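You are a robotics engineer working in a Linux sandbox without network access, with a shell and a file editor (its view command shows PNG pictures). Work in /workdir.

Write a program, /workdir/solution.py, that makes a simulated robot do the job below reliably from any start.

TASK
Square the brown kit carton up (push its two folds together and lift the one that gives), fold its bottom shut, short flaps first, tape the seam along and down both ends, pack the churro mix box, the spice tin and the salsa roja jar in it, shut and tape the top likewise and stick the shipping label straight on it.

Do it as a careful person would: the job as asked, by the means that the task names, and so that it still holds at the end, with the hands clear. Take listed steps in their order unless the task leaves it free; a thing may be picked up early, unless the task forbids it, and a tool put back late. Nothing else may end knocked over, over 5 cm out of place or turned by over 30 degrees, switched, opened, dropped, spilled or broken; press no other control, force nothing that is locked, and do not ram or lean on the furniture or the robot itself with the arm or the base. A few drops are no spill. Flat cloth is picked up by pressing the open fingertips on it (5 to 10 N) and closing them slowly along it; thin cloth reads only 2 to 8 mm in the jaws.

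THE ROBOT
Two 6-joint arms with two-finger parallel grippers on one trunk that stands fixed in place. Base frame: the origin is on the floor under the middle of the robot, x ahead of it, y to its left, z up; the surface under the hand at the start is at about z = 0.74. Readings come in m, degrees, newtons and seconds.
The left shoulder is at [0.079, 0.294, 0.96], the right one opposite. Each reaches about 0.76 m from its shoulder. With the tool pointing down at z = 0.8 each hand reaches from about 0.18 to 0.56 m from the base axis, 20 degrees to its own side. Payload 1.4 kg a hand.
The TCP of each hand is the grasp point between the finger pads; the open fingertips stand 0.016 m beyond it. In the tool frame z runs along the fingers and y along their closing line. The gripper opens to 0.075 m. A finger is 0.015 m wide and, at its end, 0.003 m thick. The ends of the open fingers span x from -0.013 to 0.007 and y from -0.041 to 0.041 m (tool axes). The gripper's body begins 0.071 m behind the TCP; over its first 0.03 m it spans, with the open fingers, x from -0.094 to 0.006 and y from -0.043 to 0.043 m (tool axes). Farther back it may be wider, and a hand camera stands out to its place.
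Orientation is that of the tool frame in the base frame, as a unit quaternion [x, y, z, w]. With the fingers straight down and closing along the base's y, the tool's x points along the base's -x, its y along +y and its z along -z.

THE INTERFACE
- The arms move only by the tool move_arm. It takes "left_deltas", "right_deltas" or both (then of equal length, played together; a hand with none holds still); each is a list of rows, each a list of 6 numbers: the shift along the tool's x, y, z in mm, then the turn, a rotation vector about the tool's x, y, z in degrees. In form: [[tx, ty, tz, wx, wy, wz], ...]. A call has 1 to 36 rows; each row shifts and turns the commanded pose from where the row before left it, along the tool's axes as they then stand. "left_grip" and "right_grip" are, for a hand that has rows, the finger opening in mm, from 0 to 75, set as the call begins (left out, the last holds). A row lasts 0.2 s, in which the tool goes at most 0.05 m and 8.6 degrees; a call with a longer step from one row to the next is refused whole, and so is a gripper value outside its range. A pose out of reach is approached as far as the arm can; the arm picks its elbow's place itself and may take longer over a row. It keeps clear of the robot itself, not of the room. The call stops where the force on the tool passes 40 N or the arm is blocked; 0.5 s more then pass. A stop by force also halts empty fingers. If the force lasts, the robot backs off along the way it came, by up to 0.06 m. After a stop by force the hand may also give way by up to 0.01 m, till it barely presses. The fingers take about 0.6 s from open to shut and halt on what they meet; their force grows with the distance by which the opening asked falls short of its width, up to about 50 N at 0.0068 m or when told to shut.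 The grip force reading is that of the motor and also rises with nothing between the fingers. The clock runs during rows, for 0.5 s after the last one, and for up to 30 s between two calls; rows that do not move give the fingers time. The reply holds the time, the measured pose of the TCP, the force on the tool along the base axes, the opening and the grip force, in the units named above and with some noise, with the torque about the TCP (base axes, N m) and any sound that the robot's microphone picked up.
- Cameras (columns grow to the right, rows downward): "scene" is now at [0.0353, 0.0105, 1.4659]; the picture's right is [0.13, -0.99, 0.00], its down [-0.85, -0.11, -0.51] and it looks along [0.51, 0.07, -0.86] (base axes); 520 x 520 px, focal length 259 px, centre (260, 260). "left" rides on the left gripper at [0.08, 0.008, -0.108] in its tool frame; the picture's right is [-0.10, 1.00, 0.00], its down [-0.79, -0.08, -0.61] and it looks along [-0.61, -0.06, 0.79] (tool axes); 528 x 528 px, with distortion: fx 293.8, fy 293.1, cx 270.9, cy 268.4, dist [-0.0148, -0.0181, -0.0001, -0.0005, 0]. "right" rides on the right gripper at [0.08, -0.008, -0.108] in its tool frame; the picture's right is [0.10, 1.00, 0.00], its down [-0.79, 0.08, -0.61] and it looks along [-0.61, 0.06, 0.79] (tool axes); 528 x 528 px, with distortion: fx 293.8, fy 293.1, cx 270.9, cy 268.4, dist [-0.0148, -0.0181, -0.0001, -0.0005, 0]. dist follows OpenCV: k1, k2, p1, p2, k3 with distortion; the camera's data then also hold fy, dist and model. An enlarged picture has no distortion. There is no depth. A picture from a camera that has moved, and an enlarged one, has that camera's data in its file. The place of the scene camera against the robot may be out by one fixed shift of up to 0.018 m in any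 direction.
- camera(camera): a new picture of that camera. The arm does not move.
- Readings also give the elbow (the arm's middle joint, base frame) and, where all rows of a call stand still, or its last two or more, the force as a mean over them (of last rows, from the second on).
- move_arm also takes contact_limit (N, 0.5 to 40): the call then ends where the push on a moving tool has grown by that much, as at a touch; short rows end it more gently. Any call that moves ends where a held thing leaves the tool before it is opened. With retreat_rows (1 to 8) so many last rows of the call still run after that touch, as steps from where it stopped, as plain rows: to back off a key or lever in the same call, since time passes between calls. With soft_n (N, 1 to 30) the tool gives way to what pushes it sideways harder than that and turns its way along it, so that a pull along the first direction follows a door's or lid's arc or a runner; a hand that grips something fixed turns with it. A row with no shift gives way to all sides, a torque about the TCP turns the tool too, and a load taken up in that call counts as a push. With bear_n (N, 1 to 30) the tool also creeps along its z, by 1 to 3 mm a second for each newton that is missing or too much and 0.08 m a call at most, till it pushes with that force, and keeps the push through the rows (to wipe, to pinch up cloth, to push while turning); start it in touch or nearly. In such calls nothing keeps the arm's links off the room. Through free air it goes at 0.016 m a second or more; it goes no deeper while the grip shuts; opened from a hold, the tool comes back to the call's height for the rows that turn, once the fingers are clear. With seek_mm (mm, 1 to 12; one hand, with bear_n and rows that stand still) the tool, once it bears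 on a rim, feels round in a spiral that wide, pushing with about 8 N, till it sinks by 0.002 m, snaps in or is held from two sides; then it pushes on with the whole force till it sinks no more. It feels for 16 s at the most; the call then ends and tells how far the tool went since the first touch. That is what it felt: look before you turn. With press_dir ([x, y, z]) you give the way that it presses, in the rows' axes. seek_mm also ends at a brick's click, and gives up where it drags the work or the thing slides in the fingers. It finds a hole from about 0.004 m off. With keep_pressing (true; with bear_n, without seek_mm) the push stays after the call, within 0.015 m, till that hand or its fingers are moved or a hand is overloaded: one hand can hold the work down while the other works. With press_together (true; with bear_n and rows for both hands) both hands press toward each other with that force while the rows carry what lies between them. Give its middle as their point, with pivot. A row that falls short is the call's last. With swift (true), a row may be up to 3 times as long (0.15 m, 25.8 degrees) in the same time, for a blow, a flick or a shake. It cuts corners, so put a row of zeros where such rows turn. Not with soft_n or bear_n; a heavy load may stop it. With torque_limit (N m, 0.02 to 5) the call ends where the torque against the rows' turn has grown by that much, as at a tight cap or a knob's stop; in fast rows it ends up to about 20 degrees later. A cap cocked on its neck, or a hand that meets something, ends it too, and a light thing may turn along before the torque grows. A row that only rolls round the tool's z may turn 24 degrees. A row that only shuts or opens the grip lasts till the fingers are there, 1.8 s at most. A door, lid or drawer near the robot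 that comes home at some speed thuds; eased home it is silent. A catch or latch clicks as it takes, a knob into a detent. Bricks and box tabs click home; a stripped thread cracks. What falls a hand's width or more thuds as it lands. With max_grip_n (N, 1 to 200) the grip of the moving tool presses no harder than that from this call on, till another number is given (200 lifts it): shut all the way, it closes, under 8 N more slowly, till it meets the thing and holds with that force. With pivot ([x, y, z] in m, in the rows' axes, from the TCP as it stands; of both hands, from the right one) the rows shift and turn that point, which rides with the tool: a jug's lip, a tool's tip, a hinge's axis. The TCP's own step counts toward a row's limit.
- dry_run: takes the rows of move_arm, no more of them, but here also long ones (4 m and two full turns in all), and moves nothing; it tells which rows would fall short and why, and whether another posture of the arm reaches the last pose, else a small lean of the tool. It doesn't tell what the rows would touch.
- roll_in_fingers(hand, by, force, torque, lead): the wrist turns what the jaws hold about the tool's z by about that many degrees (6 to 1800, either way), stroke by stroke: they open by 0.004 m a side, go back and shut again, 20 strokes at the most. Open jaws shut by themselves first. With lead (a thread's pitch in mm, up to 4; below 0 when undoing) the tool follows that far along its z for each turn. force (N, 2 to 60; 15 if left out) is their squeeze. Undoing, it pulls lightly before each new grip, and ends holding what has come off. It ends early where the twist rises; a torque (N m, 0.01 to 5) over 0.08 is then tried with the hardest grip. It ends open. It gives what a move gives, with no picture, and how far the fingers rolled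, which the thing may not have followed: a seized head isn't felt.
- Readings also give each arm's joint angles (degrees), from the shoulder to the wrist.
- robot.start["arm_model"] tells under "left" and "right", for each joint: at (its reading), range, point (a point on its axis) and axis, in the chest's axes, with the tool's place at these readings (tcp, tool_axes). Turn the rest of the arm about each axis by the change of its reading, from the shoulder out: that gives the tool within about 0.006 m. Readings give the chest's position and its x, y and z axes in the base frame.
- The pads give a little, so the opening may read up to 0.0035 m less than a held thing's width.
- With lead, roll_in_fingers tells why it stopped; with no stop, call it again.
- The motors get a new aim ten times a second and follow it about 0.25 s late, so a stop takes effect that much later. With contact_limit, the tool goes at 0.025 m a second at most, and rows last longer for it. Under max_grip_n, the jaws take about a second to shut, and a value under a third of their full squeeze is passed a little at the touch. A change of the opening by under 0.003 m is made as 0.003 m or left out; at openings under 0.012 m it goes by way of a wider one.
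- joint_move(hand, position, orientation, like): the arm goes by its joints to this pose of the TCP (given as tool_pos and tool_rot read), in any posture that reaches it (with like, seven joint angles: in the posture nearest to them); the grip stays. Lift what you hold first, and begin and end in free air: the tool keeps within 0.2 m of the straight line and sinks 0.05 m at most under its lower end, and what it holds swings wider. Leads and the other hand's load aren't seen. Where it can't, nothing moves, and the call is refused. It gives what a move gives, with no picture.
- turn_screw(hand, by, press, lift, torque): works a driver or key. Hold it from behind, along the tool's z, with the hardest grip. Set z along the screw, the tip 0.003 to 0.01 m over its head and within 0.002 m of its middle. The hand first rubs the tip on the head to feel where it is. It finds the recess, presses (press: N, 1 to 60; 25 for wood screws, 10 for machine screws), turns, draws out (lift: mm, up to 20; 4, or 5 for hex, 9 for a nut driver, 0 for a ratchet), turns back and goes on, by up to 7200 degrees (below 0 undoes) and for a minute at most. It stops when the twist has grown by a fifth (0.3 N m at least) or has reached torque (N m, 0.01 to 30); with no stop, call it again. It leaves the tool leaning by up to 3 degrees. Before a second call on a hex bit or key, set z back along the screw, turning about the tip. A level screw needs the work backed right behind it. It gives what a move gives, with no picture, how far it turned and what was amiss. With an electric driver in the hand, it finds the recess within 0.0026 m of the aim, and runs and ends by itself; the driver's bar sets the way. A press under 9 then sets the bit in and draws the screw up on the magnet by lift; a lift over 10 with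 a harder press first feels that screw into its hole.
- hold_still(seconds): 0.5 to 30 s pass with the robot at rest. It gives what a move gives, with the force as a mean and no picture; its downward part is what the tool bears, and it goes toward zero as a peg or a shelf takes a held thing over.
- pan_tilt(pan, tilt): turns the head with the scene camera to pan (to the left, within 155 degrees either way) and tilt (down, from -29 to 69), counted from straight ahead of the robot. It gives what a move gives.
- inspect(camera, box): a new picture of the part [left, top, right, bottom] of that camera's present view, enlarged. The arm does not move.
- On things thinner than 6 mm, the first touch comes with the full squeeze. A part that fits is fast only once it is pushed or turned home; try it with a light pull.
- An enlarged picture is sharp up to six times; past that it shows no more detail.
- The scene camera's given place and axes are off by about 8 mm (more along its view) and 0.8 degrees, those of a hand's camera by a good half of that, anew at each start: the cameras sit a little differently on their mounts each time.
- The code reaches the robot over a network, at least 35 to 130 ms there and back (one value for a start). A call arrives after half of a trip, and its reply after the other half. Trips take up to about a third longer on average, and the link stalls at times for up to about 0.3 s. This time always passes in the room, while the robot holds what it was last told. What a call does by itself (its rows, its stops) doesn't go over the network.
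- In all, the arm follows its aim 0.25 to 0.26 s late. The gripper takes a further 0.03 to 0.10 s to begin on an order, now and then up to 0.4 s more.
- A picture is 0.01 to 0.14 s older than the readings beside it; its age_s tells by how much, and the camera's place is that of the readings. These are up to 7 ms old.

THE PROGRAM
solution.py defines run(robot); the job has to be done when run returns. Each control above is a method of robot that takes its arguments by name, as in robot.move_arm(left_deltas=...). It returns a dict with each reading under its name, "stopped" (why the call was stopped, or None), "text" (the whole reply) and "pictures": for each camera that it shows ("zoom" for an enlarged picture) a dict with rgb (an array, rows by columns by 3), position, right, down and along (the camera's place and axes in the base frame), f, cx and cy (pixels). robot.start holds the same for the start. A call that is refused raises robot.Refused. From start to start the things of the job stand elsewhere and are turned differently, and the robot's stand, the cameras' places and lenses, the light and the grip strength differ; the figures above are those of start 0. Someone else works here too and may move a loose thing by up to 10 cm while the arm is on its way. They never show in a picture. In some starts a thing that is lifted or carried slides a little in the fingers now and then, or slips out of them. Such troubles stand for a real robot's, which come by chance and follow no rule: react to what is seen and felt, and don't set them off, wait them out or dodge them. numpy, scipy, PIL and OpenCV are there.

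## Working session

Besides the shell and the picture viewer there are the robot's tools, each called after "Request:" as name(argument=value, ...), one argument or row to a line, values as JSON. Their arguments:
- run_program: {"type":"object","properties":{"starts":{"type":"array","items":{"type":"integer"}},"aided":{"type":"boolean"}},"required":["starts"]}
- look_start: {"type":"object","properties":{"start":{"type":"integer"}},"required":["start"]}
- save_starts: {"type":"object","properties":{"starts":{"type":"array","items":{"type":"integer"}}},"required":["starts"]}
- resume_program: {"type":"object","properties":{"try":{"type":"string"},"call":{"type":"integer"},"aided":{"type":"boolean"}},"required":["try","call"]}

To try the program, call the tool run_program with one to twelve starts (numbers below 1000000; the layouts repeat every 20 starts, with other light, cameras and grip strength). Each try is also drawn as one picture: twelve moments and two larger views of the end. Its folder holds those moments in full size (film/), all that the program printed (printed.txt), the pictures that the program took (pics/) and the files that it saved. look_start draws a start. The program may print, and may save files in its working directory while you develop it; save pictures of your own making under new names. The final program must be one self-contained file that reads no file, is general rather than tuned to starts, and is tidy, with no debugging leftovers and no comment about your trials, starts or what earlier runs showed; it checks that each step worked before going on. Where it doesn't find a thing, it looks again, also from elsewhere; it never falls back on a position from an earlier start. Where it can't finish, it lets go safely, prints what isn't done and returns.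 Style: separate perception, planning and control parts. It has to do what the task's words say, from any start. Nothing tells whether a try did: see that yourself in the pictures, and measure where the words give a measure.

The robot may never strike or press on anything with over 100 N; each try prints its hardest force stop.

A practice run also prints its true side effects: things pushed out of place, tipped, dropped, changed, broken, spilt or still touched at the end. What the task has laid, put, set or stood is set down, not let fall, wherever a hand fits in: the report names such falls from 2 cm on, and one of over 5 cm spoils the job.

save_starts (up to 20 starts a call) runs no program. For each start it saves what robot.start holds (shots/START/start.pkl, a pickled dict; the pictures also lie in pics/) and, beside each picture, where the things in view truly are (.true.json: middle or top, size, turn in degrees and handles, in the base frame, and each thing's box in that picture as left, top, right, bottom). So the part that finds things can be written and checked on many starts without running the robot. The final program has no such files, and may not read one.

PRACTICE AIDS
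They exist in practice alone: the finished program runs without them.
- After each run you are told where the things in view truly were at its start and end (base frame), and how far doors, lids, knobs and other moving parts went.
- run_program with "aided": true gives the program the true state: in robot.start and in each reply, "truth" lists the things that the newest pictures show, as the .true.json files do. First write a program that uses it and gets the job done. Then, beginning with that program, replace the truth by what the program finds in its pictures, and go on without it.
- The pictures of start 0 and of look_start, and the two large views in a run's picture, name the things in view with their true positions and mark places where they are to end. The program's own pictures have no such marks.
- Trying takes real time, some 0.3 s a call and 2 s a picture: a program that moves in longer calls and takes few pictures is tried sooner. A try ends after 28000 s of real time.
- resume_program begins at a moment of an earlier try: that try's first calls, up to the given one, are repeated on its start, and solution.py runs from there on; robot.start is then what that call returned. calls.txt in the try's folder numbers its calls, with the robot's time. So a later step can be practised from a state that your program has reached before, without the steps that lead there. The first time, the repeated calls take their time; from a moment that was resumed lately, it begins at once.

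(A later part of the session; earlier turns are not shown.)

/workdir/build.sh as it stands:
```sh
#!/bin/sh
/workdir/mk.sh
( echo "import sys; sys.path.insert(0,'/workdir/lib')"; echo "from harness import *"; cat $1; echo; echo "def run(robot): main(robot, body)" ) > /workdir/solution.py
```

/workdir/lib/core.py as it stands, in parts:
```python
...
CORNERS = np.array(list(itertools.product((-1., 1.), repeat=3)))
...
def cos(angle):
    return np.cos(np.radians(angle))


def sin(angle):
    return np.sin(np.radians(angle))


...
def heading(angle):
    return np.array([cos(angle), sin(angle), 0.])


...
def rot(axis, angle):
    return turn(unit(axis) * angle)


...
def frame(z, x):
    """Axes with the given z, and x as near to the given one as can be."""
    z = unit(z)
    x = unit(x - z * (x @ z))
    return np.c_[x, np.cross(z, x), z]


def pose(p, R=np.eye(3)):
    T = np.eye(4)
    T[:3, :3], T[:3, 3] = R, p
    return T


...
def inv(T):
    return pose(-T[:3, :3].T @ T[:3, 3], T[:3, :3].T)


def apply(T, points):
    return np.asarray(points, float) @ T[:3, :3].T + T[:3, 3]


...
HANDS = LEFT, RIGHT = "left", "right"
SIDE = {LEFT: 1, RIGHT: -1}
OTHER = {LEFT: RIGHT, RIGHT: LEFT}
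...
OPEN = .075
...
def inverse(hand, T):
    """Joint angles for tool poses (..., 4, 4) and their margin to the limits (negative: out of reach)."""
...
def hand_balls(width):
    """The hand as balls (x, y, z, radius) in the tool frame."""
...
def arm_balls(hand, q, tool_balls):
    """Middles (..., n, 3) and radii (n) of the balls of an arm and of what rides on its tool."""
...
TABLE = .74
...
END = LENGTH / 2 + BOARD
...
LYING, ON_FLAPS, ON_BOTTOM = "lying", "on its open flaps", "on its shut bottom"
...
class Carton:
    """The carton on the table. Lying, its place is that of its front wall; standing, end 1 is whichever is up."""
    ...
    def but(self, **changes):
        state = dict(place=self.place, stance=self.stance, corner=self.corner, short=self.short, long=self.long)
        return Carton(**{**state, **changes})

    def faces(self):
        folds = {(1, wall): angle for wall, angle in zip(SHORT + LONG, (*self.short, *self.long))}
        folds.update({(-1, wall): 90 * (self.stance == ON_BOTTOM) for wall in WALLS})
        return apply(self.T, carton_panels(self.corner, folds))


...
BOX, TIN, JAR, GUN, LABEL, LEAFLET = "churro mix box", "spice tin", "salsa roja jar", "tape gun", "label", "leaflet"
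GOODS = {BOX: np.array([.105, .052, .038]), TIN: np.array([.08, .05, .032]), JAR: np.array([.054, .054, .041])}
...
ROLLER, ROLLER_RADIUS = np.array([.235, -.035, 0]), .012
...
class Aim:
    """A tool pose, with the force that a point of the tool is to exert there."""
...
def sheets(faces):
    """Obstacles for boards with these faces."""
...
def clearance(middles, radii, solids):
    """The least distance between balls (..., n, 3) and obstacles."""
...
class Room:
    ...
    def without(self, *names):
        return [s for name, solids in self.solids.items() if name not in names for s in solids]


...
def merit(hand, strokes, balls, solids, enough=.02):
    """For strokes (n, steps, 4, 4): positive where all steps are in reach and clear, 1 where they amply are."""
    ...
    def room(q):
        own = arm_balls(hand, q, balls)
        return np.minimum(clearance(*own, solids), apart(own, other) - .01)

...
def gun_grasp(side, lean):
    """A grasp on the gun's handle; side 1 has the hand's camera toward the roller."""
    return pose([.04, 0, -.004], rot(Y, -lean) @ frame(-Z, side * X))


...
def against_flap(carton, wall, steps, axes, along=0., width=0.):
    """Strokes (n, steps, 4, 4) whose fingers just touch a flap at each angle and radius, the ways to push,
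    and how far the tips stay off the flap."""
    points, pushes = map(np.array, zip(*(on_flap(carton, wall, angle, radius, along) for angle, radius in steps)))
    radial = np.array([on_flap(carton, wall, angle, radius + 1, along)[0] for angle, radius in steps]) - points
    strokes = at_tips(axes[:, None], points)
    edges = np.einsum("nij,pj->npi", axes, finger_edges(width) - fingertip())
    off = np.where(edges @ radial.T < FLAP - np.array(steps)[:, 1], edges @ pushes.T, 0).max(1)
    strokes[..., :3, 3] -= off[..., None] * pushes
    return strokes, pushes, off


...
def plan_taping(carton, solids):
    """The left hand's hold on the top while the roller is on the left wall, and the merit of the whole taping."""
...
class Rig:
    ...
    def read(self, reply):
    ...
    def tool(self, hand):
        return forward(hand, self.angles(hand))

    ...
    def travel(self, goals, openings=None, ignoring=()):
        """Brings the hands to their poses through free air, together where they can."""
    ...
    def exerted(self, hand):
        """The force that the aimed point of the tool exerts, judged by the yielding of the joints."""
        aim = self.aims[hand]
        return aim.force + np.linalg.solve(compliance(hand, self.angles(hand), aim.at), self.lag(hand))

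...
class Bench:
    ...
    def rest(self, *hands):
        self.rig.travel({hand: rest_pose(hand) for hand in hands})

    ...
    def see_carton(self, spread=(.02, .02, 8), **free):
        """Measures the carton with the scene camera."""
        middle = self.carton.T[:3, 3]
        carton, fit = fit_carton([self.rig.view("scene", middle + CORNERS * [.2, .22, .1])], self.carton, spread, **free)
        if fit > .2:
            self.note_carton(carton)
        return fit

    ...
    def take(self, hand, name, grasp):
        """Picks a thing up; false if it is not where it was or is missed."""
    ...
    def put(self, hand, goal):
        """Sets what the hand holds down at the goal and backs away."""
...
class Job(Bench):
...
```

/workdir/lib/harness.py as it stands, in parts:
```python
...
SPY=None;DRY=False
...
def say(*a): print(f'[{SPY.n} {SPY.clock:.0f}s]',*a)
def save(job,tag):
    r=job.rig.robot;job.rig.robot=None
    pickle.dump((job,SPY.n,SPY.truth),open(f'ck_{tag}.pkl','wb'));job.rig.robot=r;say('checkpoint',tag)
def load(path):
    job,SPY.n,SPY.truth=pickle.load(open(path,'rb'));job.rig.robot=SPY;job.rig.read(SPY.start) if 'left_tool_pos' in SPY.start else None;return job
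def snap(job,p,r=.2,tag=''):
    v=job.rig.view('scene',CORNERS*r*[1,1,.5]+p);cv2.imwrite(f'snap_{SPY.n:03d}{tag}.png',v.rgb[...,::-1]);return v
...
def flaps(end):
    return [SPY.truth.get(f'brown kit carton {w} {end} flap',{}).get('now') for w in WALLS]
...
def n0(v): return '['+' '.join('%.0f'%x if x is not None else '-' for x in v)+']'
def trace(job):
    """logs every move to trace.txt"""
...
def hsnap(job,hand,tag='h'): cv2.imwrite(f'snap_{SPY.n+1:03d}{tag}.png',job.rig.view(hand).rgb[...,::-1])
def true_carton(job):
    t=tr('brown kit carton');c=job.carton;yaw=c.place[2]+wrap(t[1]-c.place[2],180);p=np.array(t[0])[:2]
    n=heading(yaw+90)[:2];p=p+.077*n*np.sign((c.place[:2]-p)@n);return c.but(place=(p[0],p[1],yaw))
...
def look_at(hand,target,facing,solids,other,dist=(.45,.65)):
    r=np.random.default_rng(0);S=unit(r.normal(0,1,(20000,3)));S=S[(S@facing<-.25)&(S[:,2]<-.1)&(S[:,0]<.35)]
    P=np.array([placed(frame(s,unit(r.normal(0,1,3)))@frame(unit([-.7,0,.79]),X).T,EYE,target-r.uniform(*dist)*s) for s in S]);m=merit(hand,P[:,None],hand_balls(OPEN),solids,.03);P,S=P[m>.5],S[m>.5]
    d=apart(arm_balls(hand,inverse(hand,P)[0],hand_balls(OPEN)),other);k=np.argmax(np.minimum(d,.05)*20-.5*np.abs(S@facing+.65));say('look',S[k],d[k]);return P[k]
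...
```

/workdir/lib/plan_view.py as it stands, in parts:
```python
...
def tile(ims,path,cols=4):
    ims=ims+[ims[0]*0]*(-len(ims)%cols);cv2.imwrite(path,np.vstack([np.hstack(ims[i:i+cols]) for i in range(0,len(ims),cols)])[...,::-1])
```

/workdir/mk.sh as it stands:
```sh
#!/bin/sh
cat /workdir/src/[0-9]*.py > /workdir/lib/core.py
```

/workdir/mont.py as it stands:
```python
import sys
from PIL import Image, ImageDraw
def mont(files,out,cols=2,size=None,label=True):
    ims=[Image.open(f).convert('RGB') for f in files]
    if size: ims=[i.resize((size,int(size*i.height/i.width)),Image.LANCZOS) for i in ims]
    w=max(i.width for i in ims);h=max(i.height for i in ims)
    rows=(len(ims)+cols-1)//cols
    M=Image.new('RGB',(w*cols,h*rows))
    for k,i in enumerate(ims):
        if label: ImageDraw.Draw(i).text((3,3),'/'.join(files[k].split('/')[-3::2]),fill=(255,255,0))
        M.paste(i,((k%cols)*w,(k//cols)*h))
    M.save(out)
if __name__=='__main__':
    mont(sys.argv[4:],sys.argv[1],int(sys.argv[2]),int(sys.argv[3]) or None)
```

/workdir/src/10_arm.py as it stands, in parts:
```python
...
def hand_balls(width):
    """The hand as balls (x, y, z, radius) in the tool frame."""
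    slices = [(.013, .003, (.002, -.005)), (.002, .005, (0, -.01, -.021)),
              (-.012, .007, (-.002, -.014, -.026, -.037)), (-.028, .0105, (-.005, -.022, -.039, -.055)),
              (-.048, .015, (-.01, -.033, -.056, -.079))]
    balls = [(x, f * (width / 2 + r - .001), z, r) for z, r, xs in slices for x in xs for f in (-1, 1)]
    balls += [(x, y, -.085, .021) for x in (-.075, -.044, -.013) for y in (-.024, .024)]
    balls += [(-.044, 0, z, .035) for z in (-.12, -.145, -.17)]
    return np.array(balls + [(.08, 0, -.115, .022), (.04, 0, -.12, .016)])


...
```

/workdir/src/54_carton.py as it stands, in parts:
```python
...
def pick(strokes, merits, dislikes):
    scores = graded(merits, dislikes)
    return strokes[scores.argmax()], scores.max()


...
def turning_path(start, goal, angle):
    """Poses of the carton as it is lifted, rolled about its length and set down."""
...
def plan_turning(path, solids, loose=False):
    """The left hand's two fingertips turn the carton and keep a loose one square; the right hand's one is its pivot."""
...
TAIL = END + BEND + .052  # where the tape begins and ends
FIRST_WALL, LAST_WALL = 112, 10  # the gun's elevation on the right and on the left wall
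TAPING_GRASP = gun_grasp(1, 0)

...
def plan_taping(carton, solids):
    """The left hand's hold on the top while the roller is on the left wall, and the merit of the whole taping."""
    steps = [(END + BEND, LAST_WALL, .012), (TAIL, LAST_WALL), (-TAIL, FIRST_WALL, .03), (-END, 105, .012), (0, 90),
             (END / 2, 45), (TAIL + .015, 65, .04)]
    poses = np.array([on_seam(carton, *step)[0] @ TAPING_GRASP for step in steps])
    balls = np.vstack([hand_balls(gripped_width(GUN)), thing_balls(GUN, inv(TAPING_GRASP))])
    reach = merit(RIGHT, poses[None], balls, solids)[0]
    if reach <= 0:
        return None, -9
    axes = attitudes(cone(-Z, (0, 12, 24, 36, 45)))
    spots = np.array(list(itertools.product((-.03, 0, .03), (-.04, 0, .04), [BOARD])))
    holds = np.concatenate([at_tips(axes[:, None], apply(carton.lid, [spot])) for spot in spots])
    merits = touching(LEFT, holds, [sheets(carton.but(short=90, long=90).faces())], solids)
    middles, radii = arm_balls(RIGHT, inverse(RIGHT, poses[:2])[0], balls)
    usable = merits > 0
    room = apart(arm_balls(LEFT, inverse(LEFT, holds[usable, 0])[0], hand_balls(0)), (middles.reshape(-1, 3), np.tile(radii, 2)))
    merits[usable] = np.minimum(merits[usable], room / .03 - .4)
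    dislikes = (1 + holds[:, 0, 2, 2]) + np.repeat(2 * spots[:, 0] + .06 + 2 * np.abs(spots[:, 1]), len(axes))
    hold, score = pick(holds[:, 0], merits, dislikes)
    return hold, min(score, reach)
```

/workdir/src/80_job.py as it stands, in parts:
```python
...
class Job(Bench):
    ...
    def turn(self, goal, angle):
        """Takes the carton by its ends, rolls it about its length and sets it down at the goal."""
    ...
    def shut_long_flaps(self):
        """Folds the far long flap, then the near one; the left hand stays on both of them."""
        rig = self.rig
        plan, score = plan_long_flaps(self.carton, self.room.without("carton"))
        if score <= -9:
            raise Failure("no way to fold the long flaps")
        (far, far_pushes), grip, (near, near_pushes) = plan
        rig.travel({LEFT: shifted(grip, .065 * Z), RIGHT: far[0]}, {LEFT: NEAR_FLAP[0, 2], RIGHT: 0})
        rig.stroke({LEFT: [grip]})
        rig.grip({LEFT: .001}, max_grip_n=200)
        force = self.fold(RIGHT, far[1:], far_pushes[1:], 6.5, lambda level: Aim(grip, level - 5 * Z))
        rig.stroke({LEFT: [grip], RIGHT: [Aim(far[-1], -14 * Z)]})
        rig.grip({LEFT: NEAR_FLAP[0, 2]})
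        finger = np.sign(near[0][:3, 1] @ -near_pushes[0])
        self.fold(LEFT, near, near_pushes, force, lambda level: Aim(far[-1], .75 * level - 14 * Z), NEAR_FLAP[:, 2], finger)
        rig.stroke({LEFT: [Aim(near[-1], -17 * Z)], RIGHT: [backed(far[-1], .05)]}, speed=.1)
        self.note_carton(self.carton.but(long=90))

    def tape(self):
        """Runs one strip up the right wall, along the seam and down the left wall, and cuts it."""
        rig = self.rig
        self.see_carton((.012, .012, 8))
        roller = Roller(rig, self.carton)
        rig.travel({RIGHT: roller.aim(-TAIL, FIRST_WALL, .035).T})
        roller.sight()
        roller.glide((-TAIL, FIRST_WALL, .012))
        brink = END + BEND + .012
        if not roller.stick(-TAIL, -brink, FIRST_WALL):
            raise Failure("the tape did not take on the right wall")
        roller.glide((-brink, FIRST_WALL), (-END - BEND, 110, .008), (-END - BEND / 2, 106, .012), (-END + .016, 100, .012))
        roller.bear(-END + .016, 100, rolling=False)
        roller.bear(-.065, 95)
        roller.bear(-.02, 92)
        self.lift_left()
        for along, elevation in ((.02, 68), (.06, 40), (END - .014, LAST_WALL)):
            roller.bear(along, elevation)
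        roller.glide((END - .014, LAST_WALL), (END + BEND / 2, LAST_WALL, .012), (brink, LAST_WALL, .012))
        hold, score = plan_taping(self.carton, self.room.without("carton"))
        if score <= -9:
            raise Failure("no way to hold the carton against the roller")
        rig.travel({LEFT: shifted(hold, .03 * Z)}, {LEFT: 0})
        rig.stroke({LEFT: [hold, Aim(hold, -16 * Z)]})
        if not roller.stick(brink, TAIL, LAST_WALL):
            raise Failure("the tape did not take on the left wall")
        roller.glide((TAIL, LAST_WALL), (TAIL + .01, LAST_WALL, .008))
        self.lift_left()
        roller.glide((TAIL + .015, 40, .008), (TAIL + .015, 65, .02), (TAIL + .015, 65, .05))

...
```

```bash
cd /workdir && cat > /tmp/t1.py <<'E'
import sys; sys.path.insert(0,'/workdir/lib')
from harness import *
import core
b,_,_=pickle.load(open('/workdir/runs/031_start42/ck_gun.pkl','rb'));sol=b.room.without('carton',LEAFLET,JAR)
f=lambda v:'.' if v<=-9 else str(int(np.clip(v*10,0,9)))
for lean in (-24,-12,0,12):
  for lw in (0,10):
    core.TAPING_GRASP=gun_grasp(1,lean);core.LAST_WALL=lw
    print(lean,lw,' || '.join(' '.join(''.join(f(plan_taping(b.carton.but(place=(x,y,yaw)),sol)[1]) for y in (-.18,-.14,-.1,-.06)) for x in (.41,.44,.47)) for yaw in (-104,-96,-88,-80,-72)))
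print(gun_grasp(1,12)[:3,2])
E
time python /tmp/t1.py
```

```text
-24 0 .... .... .... || .... .... .... || .... .... .... || .... .... .... || .... .... ....
-24 10 .... .... .... || .... .... .... || .... .... .... || .... .... .... || .... .... ....
-12 0 .... 2... 6... || 52.. 76.. 78.. || 5664 567. 677. || 4530 6666 6788 || 0... 4630 6654
-12 10 .... 20.. 4... || 42.. 364. 27.. || 3664 2675 177. || 0310 0344 0457 || 20.. 2320 0022
0 0 7... .... .... || 89.. 7... 7... || 679. 79.. 79.. || 2000 4563 468. || .... 310. 3221
0 10 4... 3... .... || 38.. 25.. 2... || 267. 277. 17.. || 0000 0324 0352 || .... 00.. .000
12 0 .... .... .... || 0... .... .... || 32.. 61.. 7... || 001. 456. 58.. || .... 0... 1002
12 10 .... .... .... || 1... 1... .... || 13.. 05.. 0... || ..0. 025. 033. || .... .... .000
[ 0.208  0.    -0.978]
real	0m35.839s
user	0m30.076s
sys	0m4.776s
```

```bash
cd /workdir && python - <<'E'
s=open('src/54_carton.py').read()
s=s.replace("FIRST_WALL, LAST_WALL = 112, 10","FIRST_WALL, LAST_WALL = 112, 2").replace("TAPING_GRASP = gun_grasp(1, 0)","TAPING_GRASP = gun_grasp(1, -11)")
s=s.replace('''    reach = merit(RIGHT, poses[None], balls, solids)[0]
    if reach <= 0:
        return None, -9
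''','')
s=s.replace('''    hold, score = pick(holds[:, 0], merits, dislikes)
    return hold, min(score, reach)''','''    return *pick(holds[:, 0], merits, dislikes), merit(RIGHT, poses[None], balls, solids)[0]''')
s=s.replace("while the roller is on the left wall, and the merit of the whole taping.","while the roller is on the left wall, its score, and the merit of the gun's way.")
open('src/54_carton.py','w').write(s)
s=open('src/80_job.py').read()
s=s.replace("hold, score = plan_taping(","hold, score, _ = plan_taping(").replace("Aim(far[-1], -14 * Z)","Aim(far[-1], -20 * Z)").replace(".75 * level - 14 * Z",".75 * level - 20 * Z")
open('src/80_job.py','w').write(s)
E
cat >> lib/harness.py <<'E'
def watch(job):
    """logs the roller's steps"""
    for name in ('bear','glide','sight'):
        def wrapd(r,*a,f=getattr(Roller,name),name=name,**k):
            out=f(r,*a,**k);rig=r.rig;c=r.carton;G=rig.tool(RIGHT)@rig.loads[RIGHT].T;g=SPY.truth.get('red tape gun');t=''
            if g:
                tc=true_carton(job);h,m=np.array(g['handles'][0]),np.array(g['centre']);d=m-apply(G,[.094,.017,0]);t=n0(apply(inv(tc.lid),apply(G,ROLLER)+d+(d-(h-G[:3,3]))*1.4)*1e3)+' box'+n0((tc.place-c.place)*[1e3,1e3,1])
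            say(name,np.round(a[-1] if name=='glide' else a,3),out,'at',n0(apply(inv(c.lid),apply(G,ROLLER)+r.error)*1e3),'true',t,'F',n0(rig.exerted(RIGHT)@c.lid[:3,:3]),'e',n0(r.error@c.lid[:3,:3]*1e3));return out
        setattr(Roller,name,wrapd)
def ends(job):
    rig=job.rig;c=job.carton
    for h in HANDS:
        rig.travel({h:look_at(h,apply(c.lid,[-END*SIDE[h],0,-.02]),-SIDE[h]*c.lid[:3,0],job.room.without(),rig.body(OTHER[h]),(.25,.4))},{h:OPEN});hsnap(job,h,h[0]);job.rest(h)
    snap(job,c.lid[:3,3])
E
cat > dev/x6.py <<'E'
def body(robot,s=None):
    b=load('/workdir/runs/031_start42/ck_held.pkl');trace(b);watch(b);rig=b.rig;home=b.poses[GUN];print(list(robot.start))
    b.see_carton();say('take',b.take(RIGHT,GUN,TAPING_GRASP));save(b,'gun')
    b.tape();save(b,'taped');snap(b,b.carton.lid[:3,3])
    b.put(RIGHT,home);b.see_carton();ends(b);save(b,'down')
    goal=Carton((.42,-.08,-90),ON_BOTTOM)
    sc={a:plan_turning(turning_path(b.carton,goal,a),b.room.without('carton'))[1] for a in (180,-180)};say(sc)
    b.turn(goal,max(sc,key=sc.get));say('flipped',b.carton.place,true_carton(b).place,flaps('top'));save(b,'flipped')
E
./build.sh dev/x6.py
```

```text
(no output)
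```

Request:
resume_program(
  try="031_start42",
  call=102,
  aided=true,
)

```text
start 42: the program ran to its end; ended at 251 s after 45 calls; force stops 0; side effects: none; picture: runs/032_start42/film.png
truly, at the start (base frame, m): brown kit carton middle [0.5, -0.18, 0.742], turned -90.0 degrees; churro mix box middle [0.492, 0.045, 0.759], turned -94.0 degrees; brown kit carton inside top [0.455, -0.18, 0.818], turned -90.0 degrees; spice tin middle [0.384, 0.017, 0.756], turned -20.0 degrees; salsa roja jar middle [0.474, 0.177, 0.76], turned 121.0 degrees; shipping label middle [0.615, 0.075, 0.815], turned -90.0 degrees; brown kit carton front bottom flap middle [0.411, -0.18, 0.742], turned to 0.0 degrees (shut 90.0, open 0.0); brown kit carton left bottom flap middle [0.415, -0.145, 0.748], turned to 0.0 degrees (shut 90.0, open 0.0); brown kit carton back bottom flap middle [0.411, -0.33, 0.751], turned to 0.0 degrees (shut 90.0, open 0.0); brown kit carton left wall middle [0.5, -0.145, 0.748], turned to 2.0 degrees (shut 90.0, open 0.0); brown kit carton back wall middle [0.5, -0.33, 0.751], turned to 178.0 degrees (shut 90.0, open 0.0); brown kit carton front top flap middle [0.589, -0.18, 0.742], turned to 0.0 degrees (shut 90.0, open 0.0); brown kit carton left top flap middle [0.585, -0.145, 0.748], turned to 0.0 degrees (shut 90.0, open 0.0); brown kit carton back top flap middle [0.589, -0.33, 0.751], turned to 0.0 degrees (shut 90.0, open 0.0); label feeder middle [0.641, 0.075, 0.777], turned -90.0 degrees; red tape gun middle [0.529, -0.591, 0.769], turned 10.0 degrees
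truly, at the end (base frame, m): brown kit carton middle [0.349, -0.118, 0.866], turned -94.0 degrees; churro mix box middle [0.588, 0.275, 0.759], turned -89.0 degrees; brown kit carton inside top [0.425, -0.124, 0.911], turned -94.0 degrees; spice tin middle [0.382, 0.293, 0.756], turned 0.0 degrees; salsa roja jar middle [0.474, 0.177, 0.76], turned 121.0 degrees; shipping label middle [0.615, 0.075, 0.815], turned -90.0 degrees; brown kit carton right wall middle [0.416, -0.238, 0.866], turned to 88.0 degrees (shut 90.0, open 0.0); folded teal t-shirt middle [0.526, 0.638, 0.791], turned -90.0 degrees; brown kit carton right bottom flap middle [0.42, -0.2, 0.912], turned to 92.4 degrees (shut 90.0, open 0.0); red tape gun middle [0.499, -0.585, 0.769], turned 29.0 degrees
truly, parts that move: brown kit carton front bottom flap turns from 90 (shut) to 0 (open) degrees: 0 at the start, -1.4 to 90.5 on the way, 90.5 at the end; brown kit carton left bottom flap turns from 90 (shut) to 0 (open) degrees: 0 at the start, 0 to 94.4 on the way, 94.3 at the end; brown kit carton back bottom flap turns from 90 (shut) to 0 (open) degrees: 0 at the start, -1.4 to 90.4 on the way, 90.4 at the end; brown kit carton left wall turns from 90 (shut) to 0 (open) degrees: 2 at the start, 2 to 91.6 on the way, 88 at the end; brown kit carton back wall turns from 90 (shut) to 0 (open) degrees: 178 at the start, 88.4 to 178 on the way, 92 at the end; brown kit carton front top flap turns from 90 (shut) to 0 (open) degrees: 0 at the start, -2.2 to 8.7 on the way, 0.7 at the end; brown kit carton left top flap turns from 90 (shut) to 0 (open) degrees: 0 at the start, 0 to 1.2 on the way, 1.2 at the end; brown kit carton back top flap turns from 90 (shut) to 0 (open) degrees: 0 at the start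, 0 to 4.7 on the way, 1.1 at the end
```

```bash
cd /workdir && ./lg 032 42 . 400; ./tr 032 start42 'turn|put'; ls runs/032_start42/snap* | xargs -n1 basename | tr '\n' ' '
```

```text
['stopped' 'text' 'clock' 'left_tool_pos' 'left_tool_rot' 'left_contact_force' 'left_moment' 'left_gripper_width' 'left_grasp_force' 'left_joint angles' 'left_elbow' 'right_tool_pos' 'right_tool_rot' 'right_contact_force' 'right_moment' 'right_gripper_width' 'right_grasp_force' 'right_joint angles' 'right_elbow' "left joints allow a turn about the tool's z of" "right joints allow a turn about the 
[108 179s] take True
[108 179s] checkpoint gun
[111 184s] sight [] True at [159 4 -47] true [158 10 -39] box[7 3 -0] F [0 -5 -0] e [-1 -1 -2]
[112 185s] glide [-0.185 112 0.012] None at [137 3 -43] true [136 9 -35] box[7 3 -0] F [0 -0 -0] e [-1 -1 -2]
[113 186s] bear [-0.185 112] True at [126 4 -45] true [128 4 -33] box[9 6 1] F [-8 3 -3] e [2 1 -6]
[114 187s] bear [-0.145 112] True at [126 -9 -23] true [127 -10 -14] box[9 6 1] F [-5 -1 1] e [4 1 -6]
[115 189s] glide [-0.098 100 0.012] None at [97 0 29] true [94 0 38] box[9 5 1] F [0 -0 0] e [4 1 -6]
[116 190s] bear [-0.098 100] True at [104 -13 15] true [99 -9 14] box[9 5 1] F [-1 3 -8] e [4 -3 6]
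[117 192s] bear [-0.065 95] True at [61 -1 16] true [55 2 15] box[9 5 1] F [-0 -0 -6] e [4 -3 7]
[118 193s] bear [-0.02 92] True at [21 -1 16] true [16 -0 14] box[9 5 1] F [-1 1 -7] e [4 -3 6]
[121 199s] bear [0.02 68] True at [-26 4 16] true [-30 7 14] box[6 5 1] F [-0 -1 -7] e [4 -3 3]
[122 201s] bear [0.06 40] True at [-58 2 16] true [-58 4 14] box[6 5 1] F [-1 -1 -7] e [4 -3 1]
[123 203s] bear [0.1 2] True at [-100 2 16] true [-96 2 12] box[6 5 1] F [-1 -0 -6] e [4 -3 2]
[124 205s] glide [0.145 2 0.012] None at [-134 -1 -5] true [-129 -2 -10] box[6 5 1] F [-1 -0 -0] e [4 -3 2]
[127 213s] bear [0.145 2] True at [-125 -5 -7] true [-124 -3 -14] box[4 -1 1] F [5 0 -0] e [-2 -3 2]
[128 214s] bear [0.185 2] True at [-126 -2 -39] true [-125 -2 -45] box[4 -1 1] F [7 0 -1] e [-3 -3 2]
[129 215s] glide [0.195 2 0.008] None at [-134 1 -54] true [-130 2 -61] box[4 -1 1] F [-0 -0 -0] e [-3 -3 2]
[132 223s] glide [0.2 65 0.05] None at [-174 0 -60] true [-178 8 -64] box[3 -2 2] F [-0 0 -1] e [-3 -3 2]
[132 223s] checkpoint taped
[140 237s] look [0.221 -0.67 -0.709] 0.3797242418425304
[143 243s] look [0.287 0.63 -0.722] 0.5170867035293142
[147 250s] checkpoint down
[147 250s] {180: -9.0 -180: -9.0}
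Traceback most recent call last:
 File "/workdir/lib/harness.py" line 46 in main
 try: bodySPY
 File "solution.py" line 10 in body
 b.turngoalmaxsckey=sc.get;say'flipped'b.carton.placetrue_cartonb.placeflaps'top';saveb'flipped'
 File "/workdir/lib/core.py" line 1897 in turn
 raise Failure"no way to turn the carton"
core.Failure: no way to turn the carton
[147 250s] end
135 233s body/put/travel R lag[0 2 7] F[-0 0 -3] w22 | [349 -118 866] -94 90 c88 [90 92 90 94]  
136 234s body/put/stroke R lag[2 11 16] F[-3 -5 -1] w22 | [349 -118 866] -94 90 c88 [90 92 90 94]  
137 235s body/put/stroke R lag[2 10 10] F[-5 -8 1] w22 | [349 -118 866] -94 90 c88 [90 92 90 94]  
138 236s body/put/grip R lag[2 2 4] F[1 2 -1] w75 | [349 -118 866] -94 90 c88 [90 92 90 94]  
139 237s body/put/stroke R lag[1 -2 -7] F[-3 -6 -1] w75 | [349 -118 866] -94 90 c88 [90 92 90 94]  
snap_133.png snap_142l.png snap_145r.png snap_147.png 
```

```bash
cd /workdir/runs/032_start42; python ../../mont.py /tmp/m.png 3 480 snap_142l.png snap_145r.png snap_147.png
```

```text
(no output)
```

View /tmp/m.png

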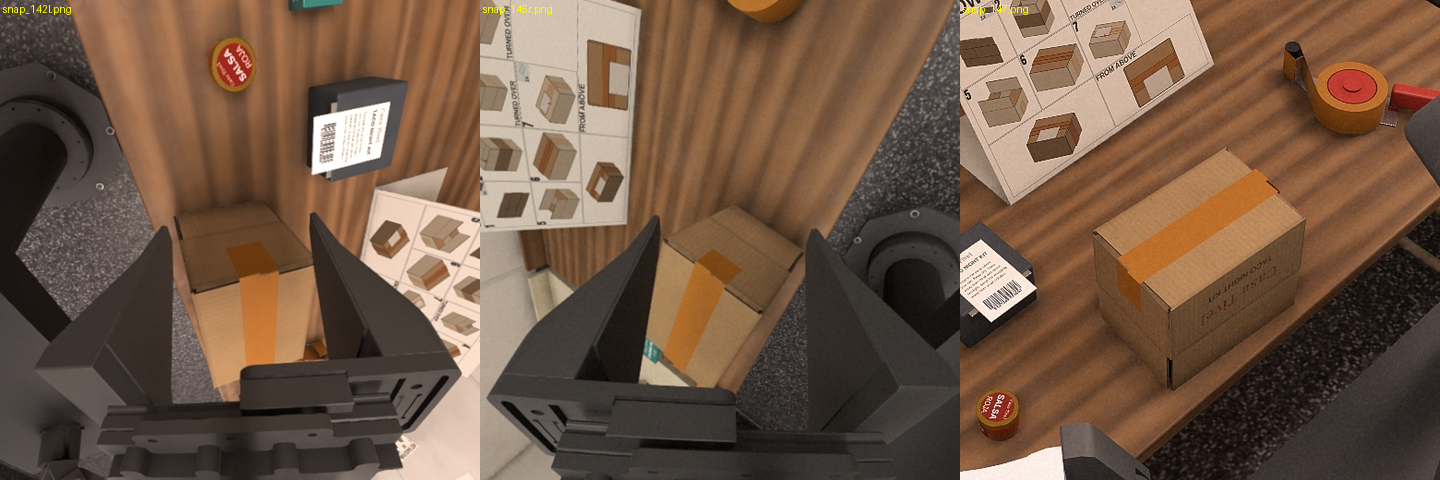

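```bash
cd /workdir
cat > /tmp/t1.py <<'E'
import sys; sys.path.insert(0,'/workdir/lib')
from harness import *
b,_,_=pickle.load(open('/workdir/runs/032_start42/ck_down.pkl','rb'));sol=b.room.without('carton',LEAFLET,JAR)
def best(c,name,x,y,hand=LEFT,reach=True):
    out=(-1,)
    boards=sheets(c.faces())
    G=[];S=[]
    for yaw in (range(0,360,15) if name==JAR else (0,180,15,-15,195,165)):
      for roll in ((0,) if name==JAR else (-10,0,10)):
        for lean in (-45,-30,-15,0,12,24,33):
          for dx in ((0,) if name==JAR else (-.02,0,.02)):
            G.append(c.ground@pose([x,y,.0075+.024],rot(Z,yaw))@pose(dx*X,frame(-Z,X)@rot(X,roll)@rot(Y,lean)));S.append((yaw,roll,lean,dx))
    G=np.array(G);P=np.stack([pose(h*Z)@G for h in (0,.05,.1,.15)],1);q,m=inverse(hand,P);ok=m.min(1)>5
    if not ok.any(): return out
    mid,r=arm_balls(hand,q[ok],hand_balls(GOODS[name][1]+.012));cl=clearance(mid,r,boards[:4]+boards[5::2]).min(1);fl=(mid[:,0,:,2]-r).min(-1)-TABLE-.0075
    cl=np.where(fl>.002,cl,-1);k=cl.argmax();return cl[k],np.array(S)[ok][k]
for pl in ((.42,-.12,-85),(.40,-.06,-90),(.38,.0,-90),(.40,-.06,-70),(.40,-.06,-110)):
  c=Carton(pl,ON_BOTTOM);print(pl)
  for y in (.036,0,-.036):
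    print('  ',' | '.join(' '.join('%3.0f'%max(-99,best(c,n,x,y)[0]*1e3) for x in (-.07,-.05,-.025,0,.025,.05,.07)) for n in (BOX,JAR)))
c=Carton((.40,-.06,-90),ON_BOTTOM)
for x,y in ((-.05,0),(0,0),(.05,0),(.05,.036),(.05,-.036),(-.05,.036)): print(x,y,best(c,BOX,x,y),best(c,JAR,x,y))
E
time python /tmp/t1.py
```

```text
(0.42, -0.12, -85)
    -9  -9  -9 -11 -11  -9  -3 | -14 -12 -12 -11 -11 -11 -12
     8   8   0 -11   1   7   5 |   8  -2  -2  -5  -9   7   5
   -10  -9  -9 -11 -11 -12 -12 |  -9   1 -13  -9  -9 -13 -13
(0.4, -0.06, -90)
    -4  -7  -9  -5  -9  -9  -3 |  -0 -12 -12 -11 -11 -11 -12
     5   5   0   3   7   7   5 |   4  -2  -2  -2  -2   7   5
    -9  -7  -9 -11  -9 -10 -10 |  -3   1   9   9   9 -13 -13
(0.38, 0.0, -90)
    -4  -7  -2  -5  -9  -9  -3 |  -0  -7 -10 -10 -11 -11 -12
     5   5   0   3   8   7   5 |   1  -2  -2  -2   8   7   5
    -9  -7  -9  -5  -8 -10 -11 |  -6   1   9   9   9  -0  -9
(0.4, -0.06, -70)
    -4  -7  -9  -5  -9  -9  -3 |  -3 -10 -12 -11 -11 -11 -12
     8   8   0   3   7   7   5 |   8  -2  -2  -2  -5   7   5
    -9  -7  -9  -5  -9  -9  -3 |  -3   1   9   9  -9  -9 -12
(0.4, -0.06, -110)
    -4  -7  -2  -5  -9  -9  -3 |  -0  -0 -11 -11 -11 -11 -12
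     5   5   8   8   5   7   4 |  -3  -2  -2  -2  -2   7  -5
   -11  -9  -9 -11  -9 -10 -11 |  -9   1   9   9   9   1 -13
-0.05 0 (np.float64(0.005089024601470208), array([195.  ,   0.  , -15.  ,   0.02])) (np.float64(-0.0019089838486225606), array([270,   0, -30,   0]))
0 0 (np.float64(0.002811743710084646), array([180.  , -10.  , -15.  ,  -0.02])) (np.float64(-0.0019089838486224496), array([270,   0, -30,   0]))
0.05 0 (np.float64(0.006662523131017128), array([195.,   0., -45.,   0.])) (np.float64(0.006662523131017128), array([195,   0, -45,   0]))
0.05 0.036 (np.float64(-0.008518254218729173), array([195., -10., -45.,   0.])) (np.float64(-0.011497961799571771), array([225,   0, -45,   0]))
0.05 -0.036 (np.float64(-0.01024764406256953), array([195.  ,  10.  , -30.  ,  -0.02])) (np.float64(-0.012549999999999919), array([180,   0, -30,   0]))
-0.05 0.036 (np.float64(-0.006896147990185435), array([165.  , -10.  , -15.  ,  -0.02])) (np.float64(-0.01243203230275516), array([285,   0, -45,   0]))
real	0m8.985s
user	0m8.605s
sys	0m0.315s
```

```bash
cd /workdir && cat > /tmp/t2.py <<'E'
import sys; sys.path.insert(0,'/workdir/lib')
from harness import *
from scipy.spatial.transform import Rotation as Rn
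c=Carton((.42,-.09,-85),ON_BOTTOM);F=c.faces();boards=sheets(np.concatenate([F[:4],F[5::2]]))
def poses(name,V,drop):
    x,y,yaw,lean,roll,dx=V.T;n=len(V);T=np.tile(np.eye(4),(n,1,1));G=T.copy()
    T[:,:3,:3]=Rn.from_euler('ZX',np.c_[yaw,roll],degrees=True).as_matrix();s=GOODS[name]
    T[:,:3,3]=np.c_[x,y,.0075+drop+s[2]/2*cos(roll)+s[1]/2*abs(sin(roll))]
    G[:,:3,:3]=frame(-Z,X)@Rn.from_euler('Y',lean[:,None],degrees=True).as_matrix();G[:,0,3]=dx;G[:,2,3]=s[2]/2-.006
    return c.ground@T,G
def score(name,V,drop,others=()):
    T,G=poses(name,V,drop);P=np.stack([pose(h*Z)@T@G for h in (0,.03,.06,.1,.14)],1);q,m=inverse(LEFT,P)
    mid,r=arm_balls(LEFT,q,hand_balls(GOODS[name][1]+.008));cl=clearance(mid,r,boards).min(1)
    cl=np.minimum(cl,(mid[:,0,:,2]-r).min(-1)-TABLE+.005)
    s=GOODS[name]/2;pts=np.array([.027*heading(a) for a in range(0,360,30)]) if name==JAR else CORNERS[::2]*s*[1,1,0]
    L=np.einsum('nij,pj->npi',(inv(c.ground)@T)[:,:3,:3],pts)+(inv(c.ground)@T)[:,None,:3,3];cl=np.minimum(cl,(np.array([.11,.075])-np.abs(L[...,:2])).min((1,2))+.003)
    return np.minimum(cl,(m.min(1)-5)/200)
rng=np.random.default_rng(0)
for drop in (.003,.015):
 for name,pts in ((BOX,((.045,.03),(.045,.015),(.045,-.03),(-.045,.03),(0,.035))),(TIN,((-.055,.03),(-.055,.015),(-.055,-.03),(.055,-.03))),(JAR,((0,-.036),(-.06,0),(-.06,-.035),(-.06,.035),(.06,-.035),(0,.036)))):
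  for x,y in pts:
    lo=np.array([x,y,0,-45,-22,-.025*(name==BOX)-.015*(name==TIN)]);hi=np.array([x,y,360,30,22,-lo[5]])
    V=rng.uniform(lo,hi,(2500,6));s=score(name,V,drop)
    for k in range(4):
        top=V[np.argsort(-s)[:20]];V=np.vstack([top,np.clip(top.repeat(20,0)+rng.normal(0,1,(400,6))*(hi-lo)*[0,0,.02,.08,.1,.2]*.7**k,lo-[0,0,40,0,0,0],hi+[0,0,40,0,0,0])]);s=score(name,V,drop)
    print(drop,name[:5],(x,y),round(s.max()*1e3),n0(V[s.argmax()][2:]*[1,1,1,1e3]),end=' | ')
  print()
E
time python /tmp/t2.py
```

```text
0.003 churr (0.045, 0.03) 11 [179 -40 -22 -11] | 0.003 churr (0.045, 0.015) 13 [180 -45 -10 -16] | 0.003 churr (0.045, -0.03) 9 [188 -44 21 -17] | 0.003 churr (-0.045, 0.03) 10 [181 -18 -22 23] | 0.003 churr (0, 0.035) 5 [188 -21 -22 -25] | 
0.003 spice (-0.055, 0.03) 10 [181 -16 -19 15] | 0.003 spice (-0.055, 0.015) 10 [179 -17 -11 12] | 0.003 spice (-0.055, -0.03) 8 [271 -19 -8 -1] | 0.003 spice (0.055, -0.03) 9 [190 -45 22 -11] | 
0.003 salsa (0, -0.036) 10 [270 -15 6 0] | 0.003 salsa (-0.06, 0) 10 [178 -21 -3 0] | 0.003 salsa (-0.06, -0.035) 4 [198 -15 19 0] | 0.003 salsa (-0.06, 0.035) 9 [181 -22 -22 0] | 0.003 salsa (0.06, -0.035) 10 [270 -16 21 0] | 0.003 salsa (0, 0.036) 1 [148 4 -21 0] | 
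0.015 churr (0.045, 0.03) 12 [182 -45 -22 -15] | 0.015 churr (0.045, 0.015) 13 [180 -45 -11 -16] | 0.015 churr (0.045, -0.03) 11 [183 -45 22 -17] | 0.015 churr (-0.045, 0.03) 10 [179 -21 -21 16] | 0.015 churr (0, 0.035) 0 [183 -40 -15 25] | 
0.015 spice (-0.055, 0.03) 10 [180 -19 -20 9] | 0.015 spice (-0.055, 0.015) 11 [181 -21 -8 7] | 0.015 spice (-0.055, -0.03) 8 [186 -23 18 -2] | 0.015 spice (0.055, -0.03) 10 [185 -45 22 -10] | 
0.015 salsa (0, -0.036) 10 [270 -16 19 0] | 0.015 salsa (-0.06, 0) 11 [181 -22 -3 0] | 0.015 salsa (-0.06, -0.035) 4 [189 -21 19 0] | 0.015 salsa (-0.06, 0.035) 9 [182 -24 -22 0] | 0.015 salsa (0.06, -0.035) 10 [270 -16 20 0] | 0.015 salsa (0, 0.036) 1 [118 -28 -22 0] | 
real	0m33.357s
user	0m32.479s
sys	0m0.841s
```

```bash
cd /workdir && python - <<'E'
s=open('src/10_arm.py').read()
s=s.replace("[(.08, 0, -.115, .022), (.04, 0, -.12, .016)])","[(.08, 0, -.115, .019)] + [(x, 0, -.12, .011) for x in (.01, .031, .052)])")
open('src/10_arm.py','w').write(s)
s=open('/tmp/t2.py').read()
a=s.index('rng=');s=s[:a]+'''rng=np.random.default_rng(0)
for pl,sp in (((.42,-.09,-82),0),((.42,-.09,-82),-20),((.42,-.09,-82),-35),((.38,.0,-82),0)):
 c=Carton(pl,ON_BOTTOM,short=sp);F=c.faces();boards=sheets(np.concatenate([F[:4],F[5::2]]));print(pl,sp)
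 for name,pts in ((BOX,((.045,.033),(.0,.033),(-.03,.033),(.03,-.033))),(TIN,((-.05,-.033),(-.03,-.033),(-.01,-.033),(.055,-.033),(-.04,.033))),(JAR,((.06,-.036),(0,-.036),(-.03,-.036),(-.04,0),(.06,.036)))):
  for x,y in pts:
    lo=np.array([x,y,0,-45,-22,-.025*(name==BOX)-.018*(name==TIN)]);hi=np.array([x,y,360,30,22,-lo[5]])
    V=rng.uniform(lo,hi,(2500,6));s=score(name,V,.005)
    for k in range(4):
        top=V[np.argsort(-s)[:20]];V=np.vstack([top,np.clip(top.repeat(20,0)+rng.normal(0,1,(400,6))*(hi-lo)*[0,0,.02,.08,.1,.2]*.7**k,lo-[0,0,40,0,0,0],hi+[0,0,40,0,0,0])]);s=score(name,V,.005)
    print(name[:3],n0([x*1e3,y*1e3]),round(s.max()*1e3),n0(V[s.argmax()][2:]*[1,1,1,1e3]),end=' | ')
  print()
'''
s=s.replace(".min((1,2))+.003)",".min((1,2))+.01)")
open('/tmp/t2.py','w').write(s)
E
./mk.sh; time python /tmp/t2.py
```

```text
(0.42, -0.09, -82) 0
chu [45 33] 10 [182 -37 -22 -4] | chu [0 33] 6 [169 -14 -22 -25] | chu [-30 33] -3 [179 -8 -22 25] | chu [30 -33] 10 [188 -39 22 -24] | 
spi [-50 -33] -2 [227 -11 7 8] | spi [-30 -33] -2 [223 -19 13 7] | spi [-10 -33] -2 [276 -0 16 0] | spi [55 -33] 7 [187 -38 22 -1] | spi [-40 33] -3 [188 -10 -17 18] | 
sal [60 -36] 6 [179 -43 22 0] | sal [0 -36] -1 [272 -22 6 0] | sal [-30 -36] -1 [272 -22 8 0] | sal [-40 0] -3 [185 -17 -9 0] | sal [60 36] 7 [185 -45 -22 0] | 
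(0.42, -0.09, -82) -20
chu [45 33] 11 [179 -20 -22 15] | chu [0 33] 13 [174 -17 -22 -25] | chu [-30 33] 6 [166 -5 -21 -25] | chu [30 -33] 10 [187 -39 22 -25] | 
spi [-50 -33] 1 [229 -6 12 9] | spi [-30 -33] 1 [231 -7 22 15] | spi [-10 -33] -1 [221 -17 22 18] | spi [55 -33] 8 [187 -42 22 -18] | spi [-40 33] 6 [141 12 -13 10] | 
sal [60 -36] 6 [179 -44 22 0] | sal [0 -36] -1 [272 -22 7 0] | sal [-30 -36] 1 [231 -21 22 0] | sal [-40 0] -1 [230 -36 7 0] | sal [60 36] 8 [186 -42 -22 0] | 
(0.42, -0.09, -82) -35
chu [45 33] 11 [181 -23 -22 16] | chu [0 33] 13 [172 -15 -22 -17] | chu [-30 33] 11 [174 -9 -22 -25] | chu [30 -33] 10 [188 -40 22 -25] | 
spi [-50 -33] 4 [227 -16 12 -3] | spi [-30 -33] 4 [231 -13 22 16] | spi [-10 -33] 0 [218 -24 22 10] | spi [55 -33] 8 [188 -40 22 -17] | spi [-40 33] 10 [152 7 -16 5] | 
sal [60 -36] 6 [179 -43 22 0] | sal [0 -36] -1 [269 -22 5 0] | sal [-30 -36] 4 [227 -21 22 0] | sal [-40 0] 2 [186 -5 -16 0] | sal [60 36] 8 [186 -44 -22 0] | 
(0.38, 0.0, -82) 0
chu [45 33] 10 [184 -40 -22 -7] | chu [0 33] 12 [175 -1 -22 -5] | chu [-30 33] 8 [161 3 -10 -25] | chu [30 -33] 9 [190 -38 21 -25] | 
spi [-50 -33] -2 [229 -8 8 13] | spi [-30 -33] 2 [205 1 2 -14] | spi [-10 -33] 6 [204 -7 8 -18] | spi [55 -33] 6 [188 -39 22 -2] | spi [-40 33] 4 [140 15 -6 3] | 
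sal [60 -36] 5 [182 -39 22 0] | sal [0 -36] 3 [209 -3 12 0] | sal [-30 -36] -1 [267 -22 -9 0] | sal [-40 0] -3 [181 -16 2 0] | sal [60 36] 7 [185 -45 -22 0] | 
real	1m3.846s
user	1m2.317s
sys	0m1.318s
```

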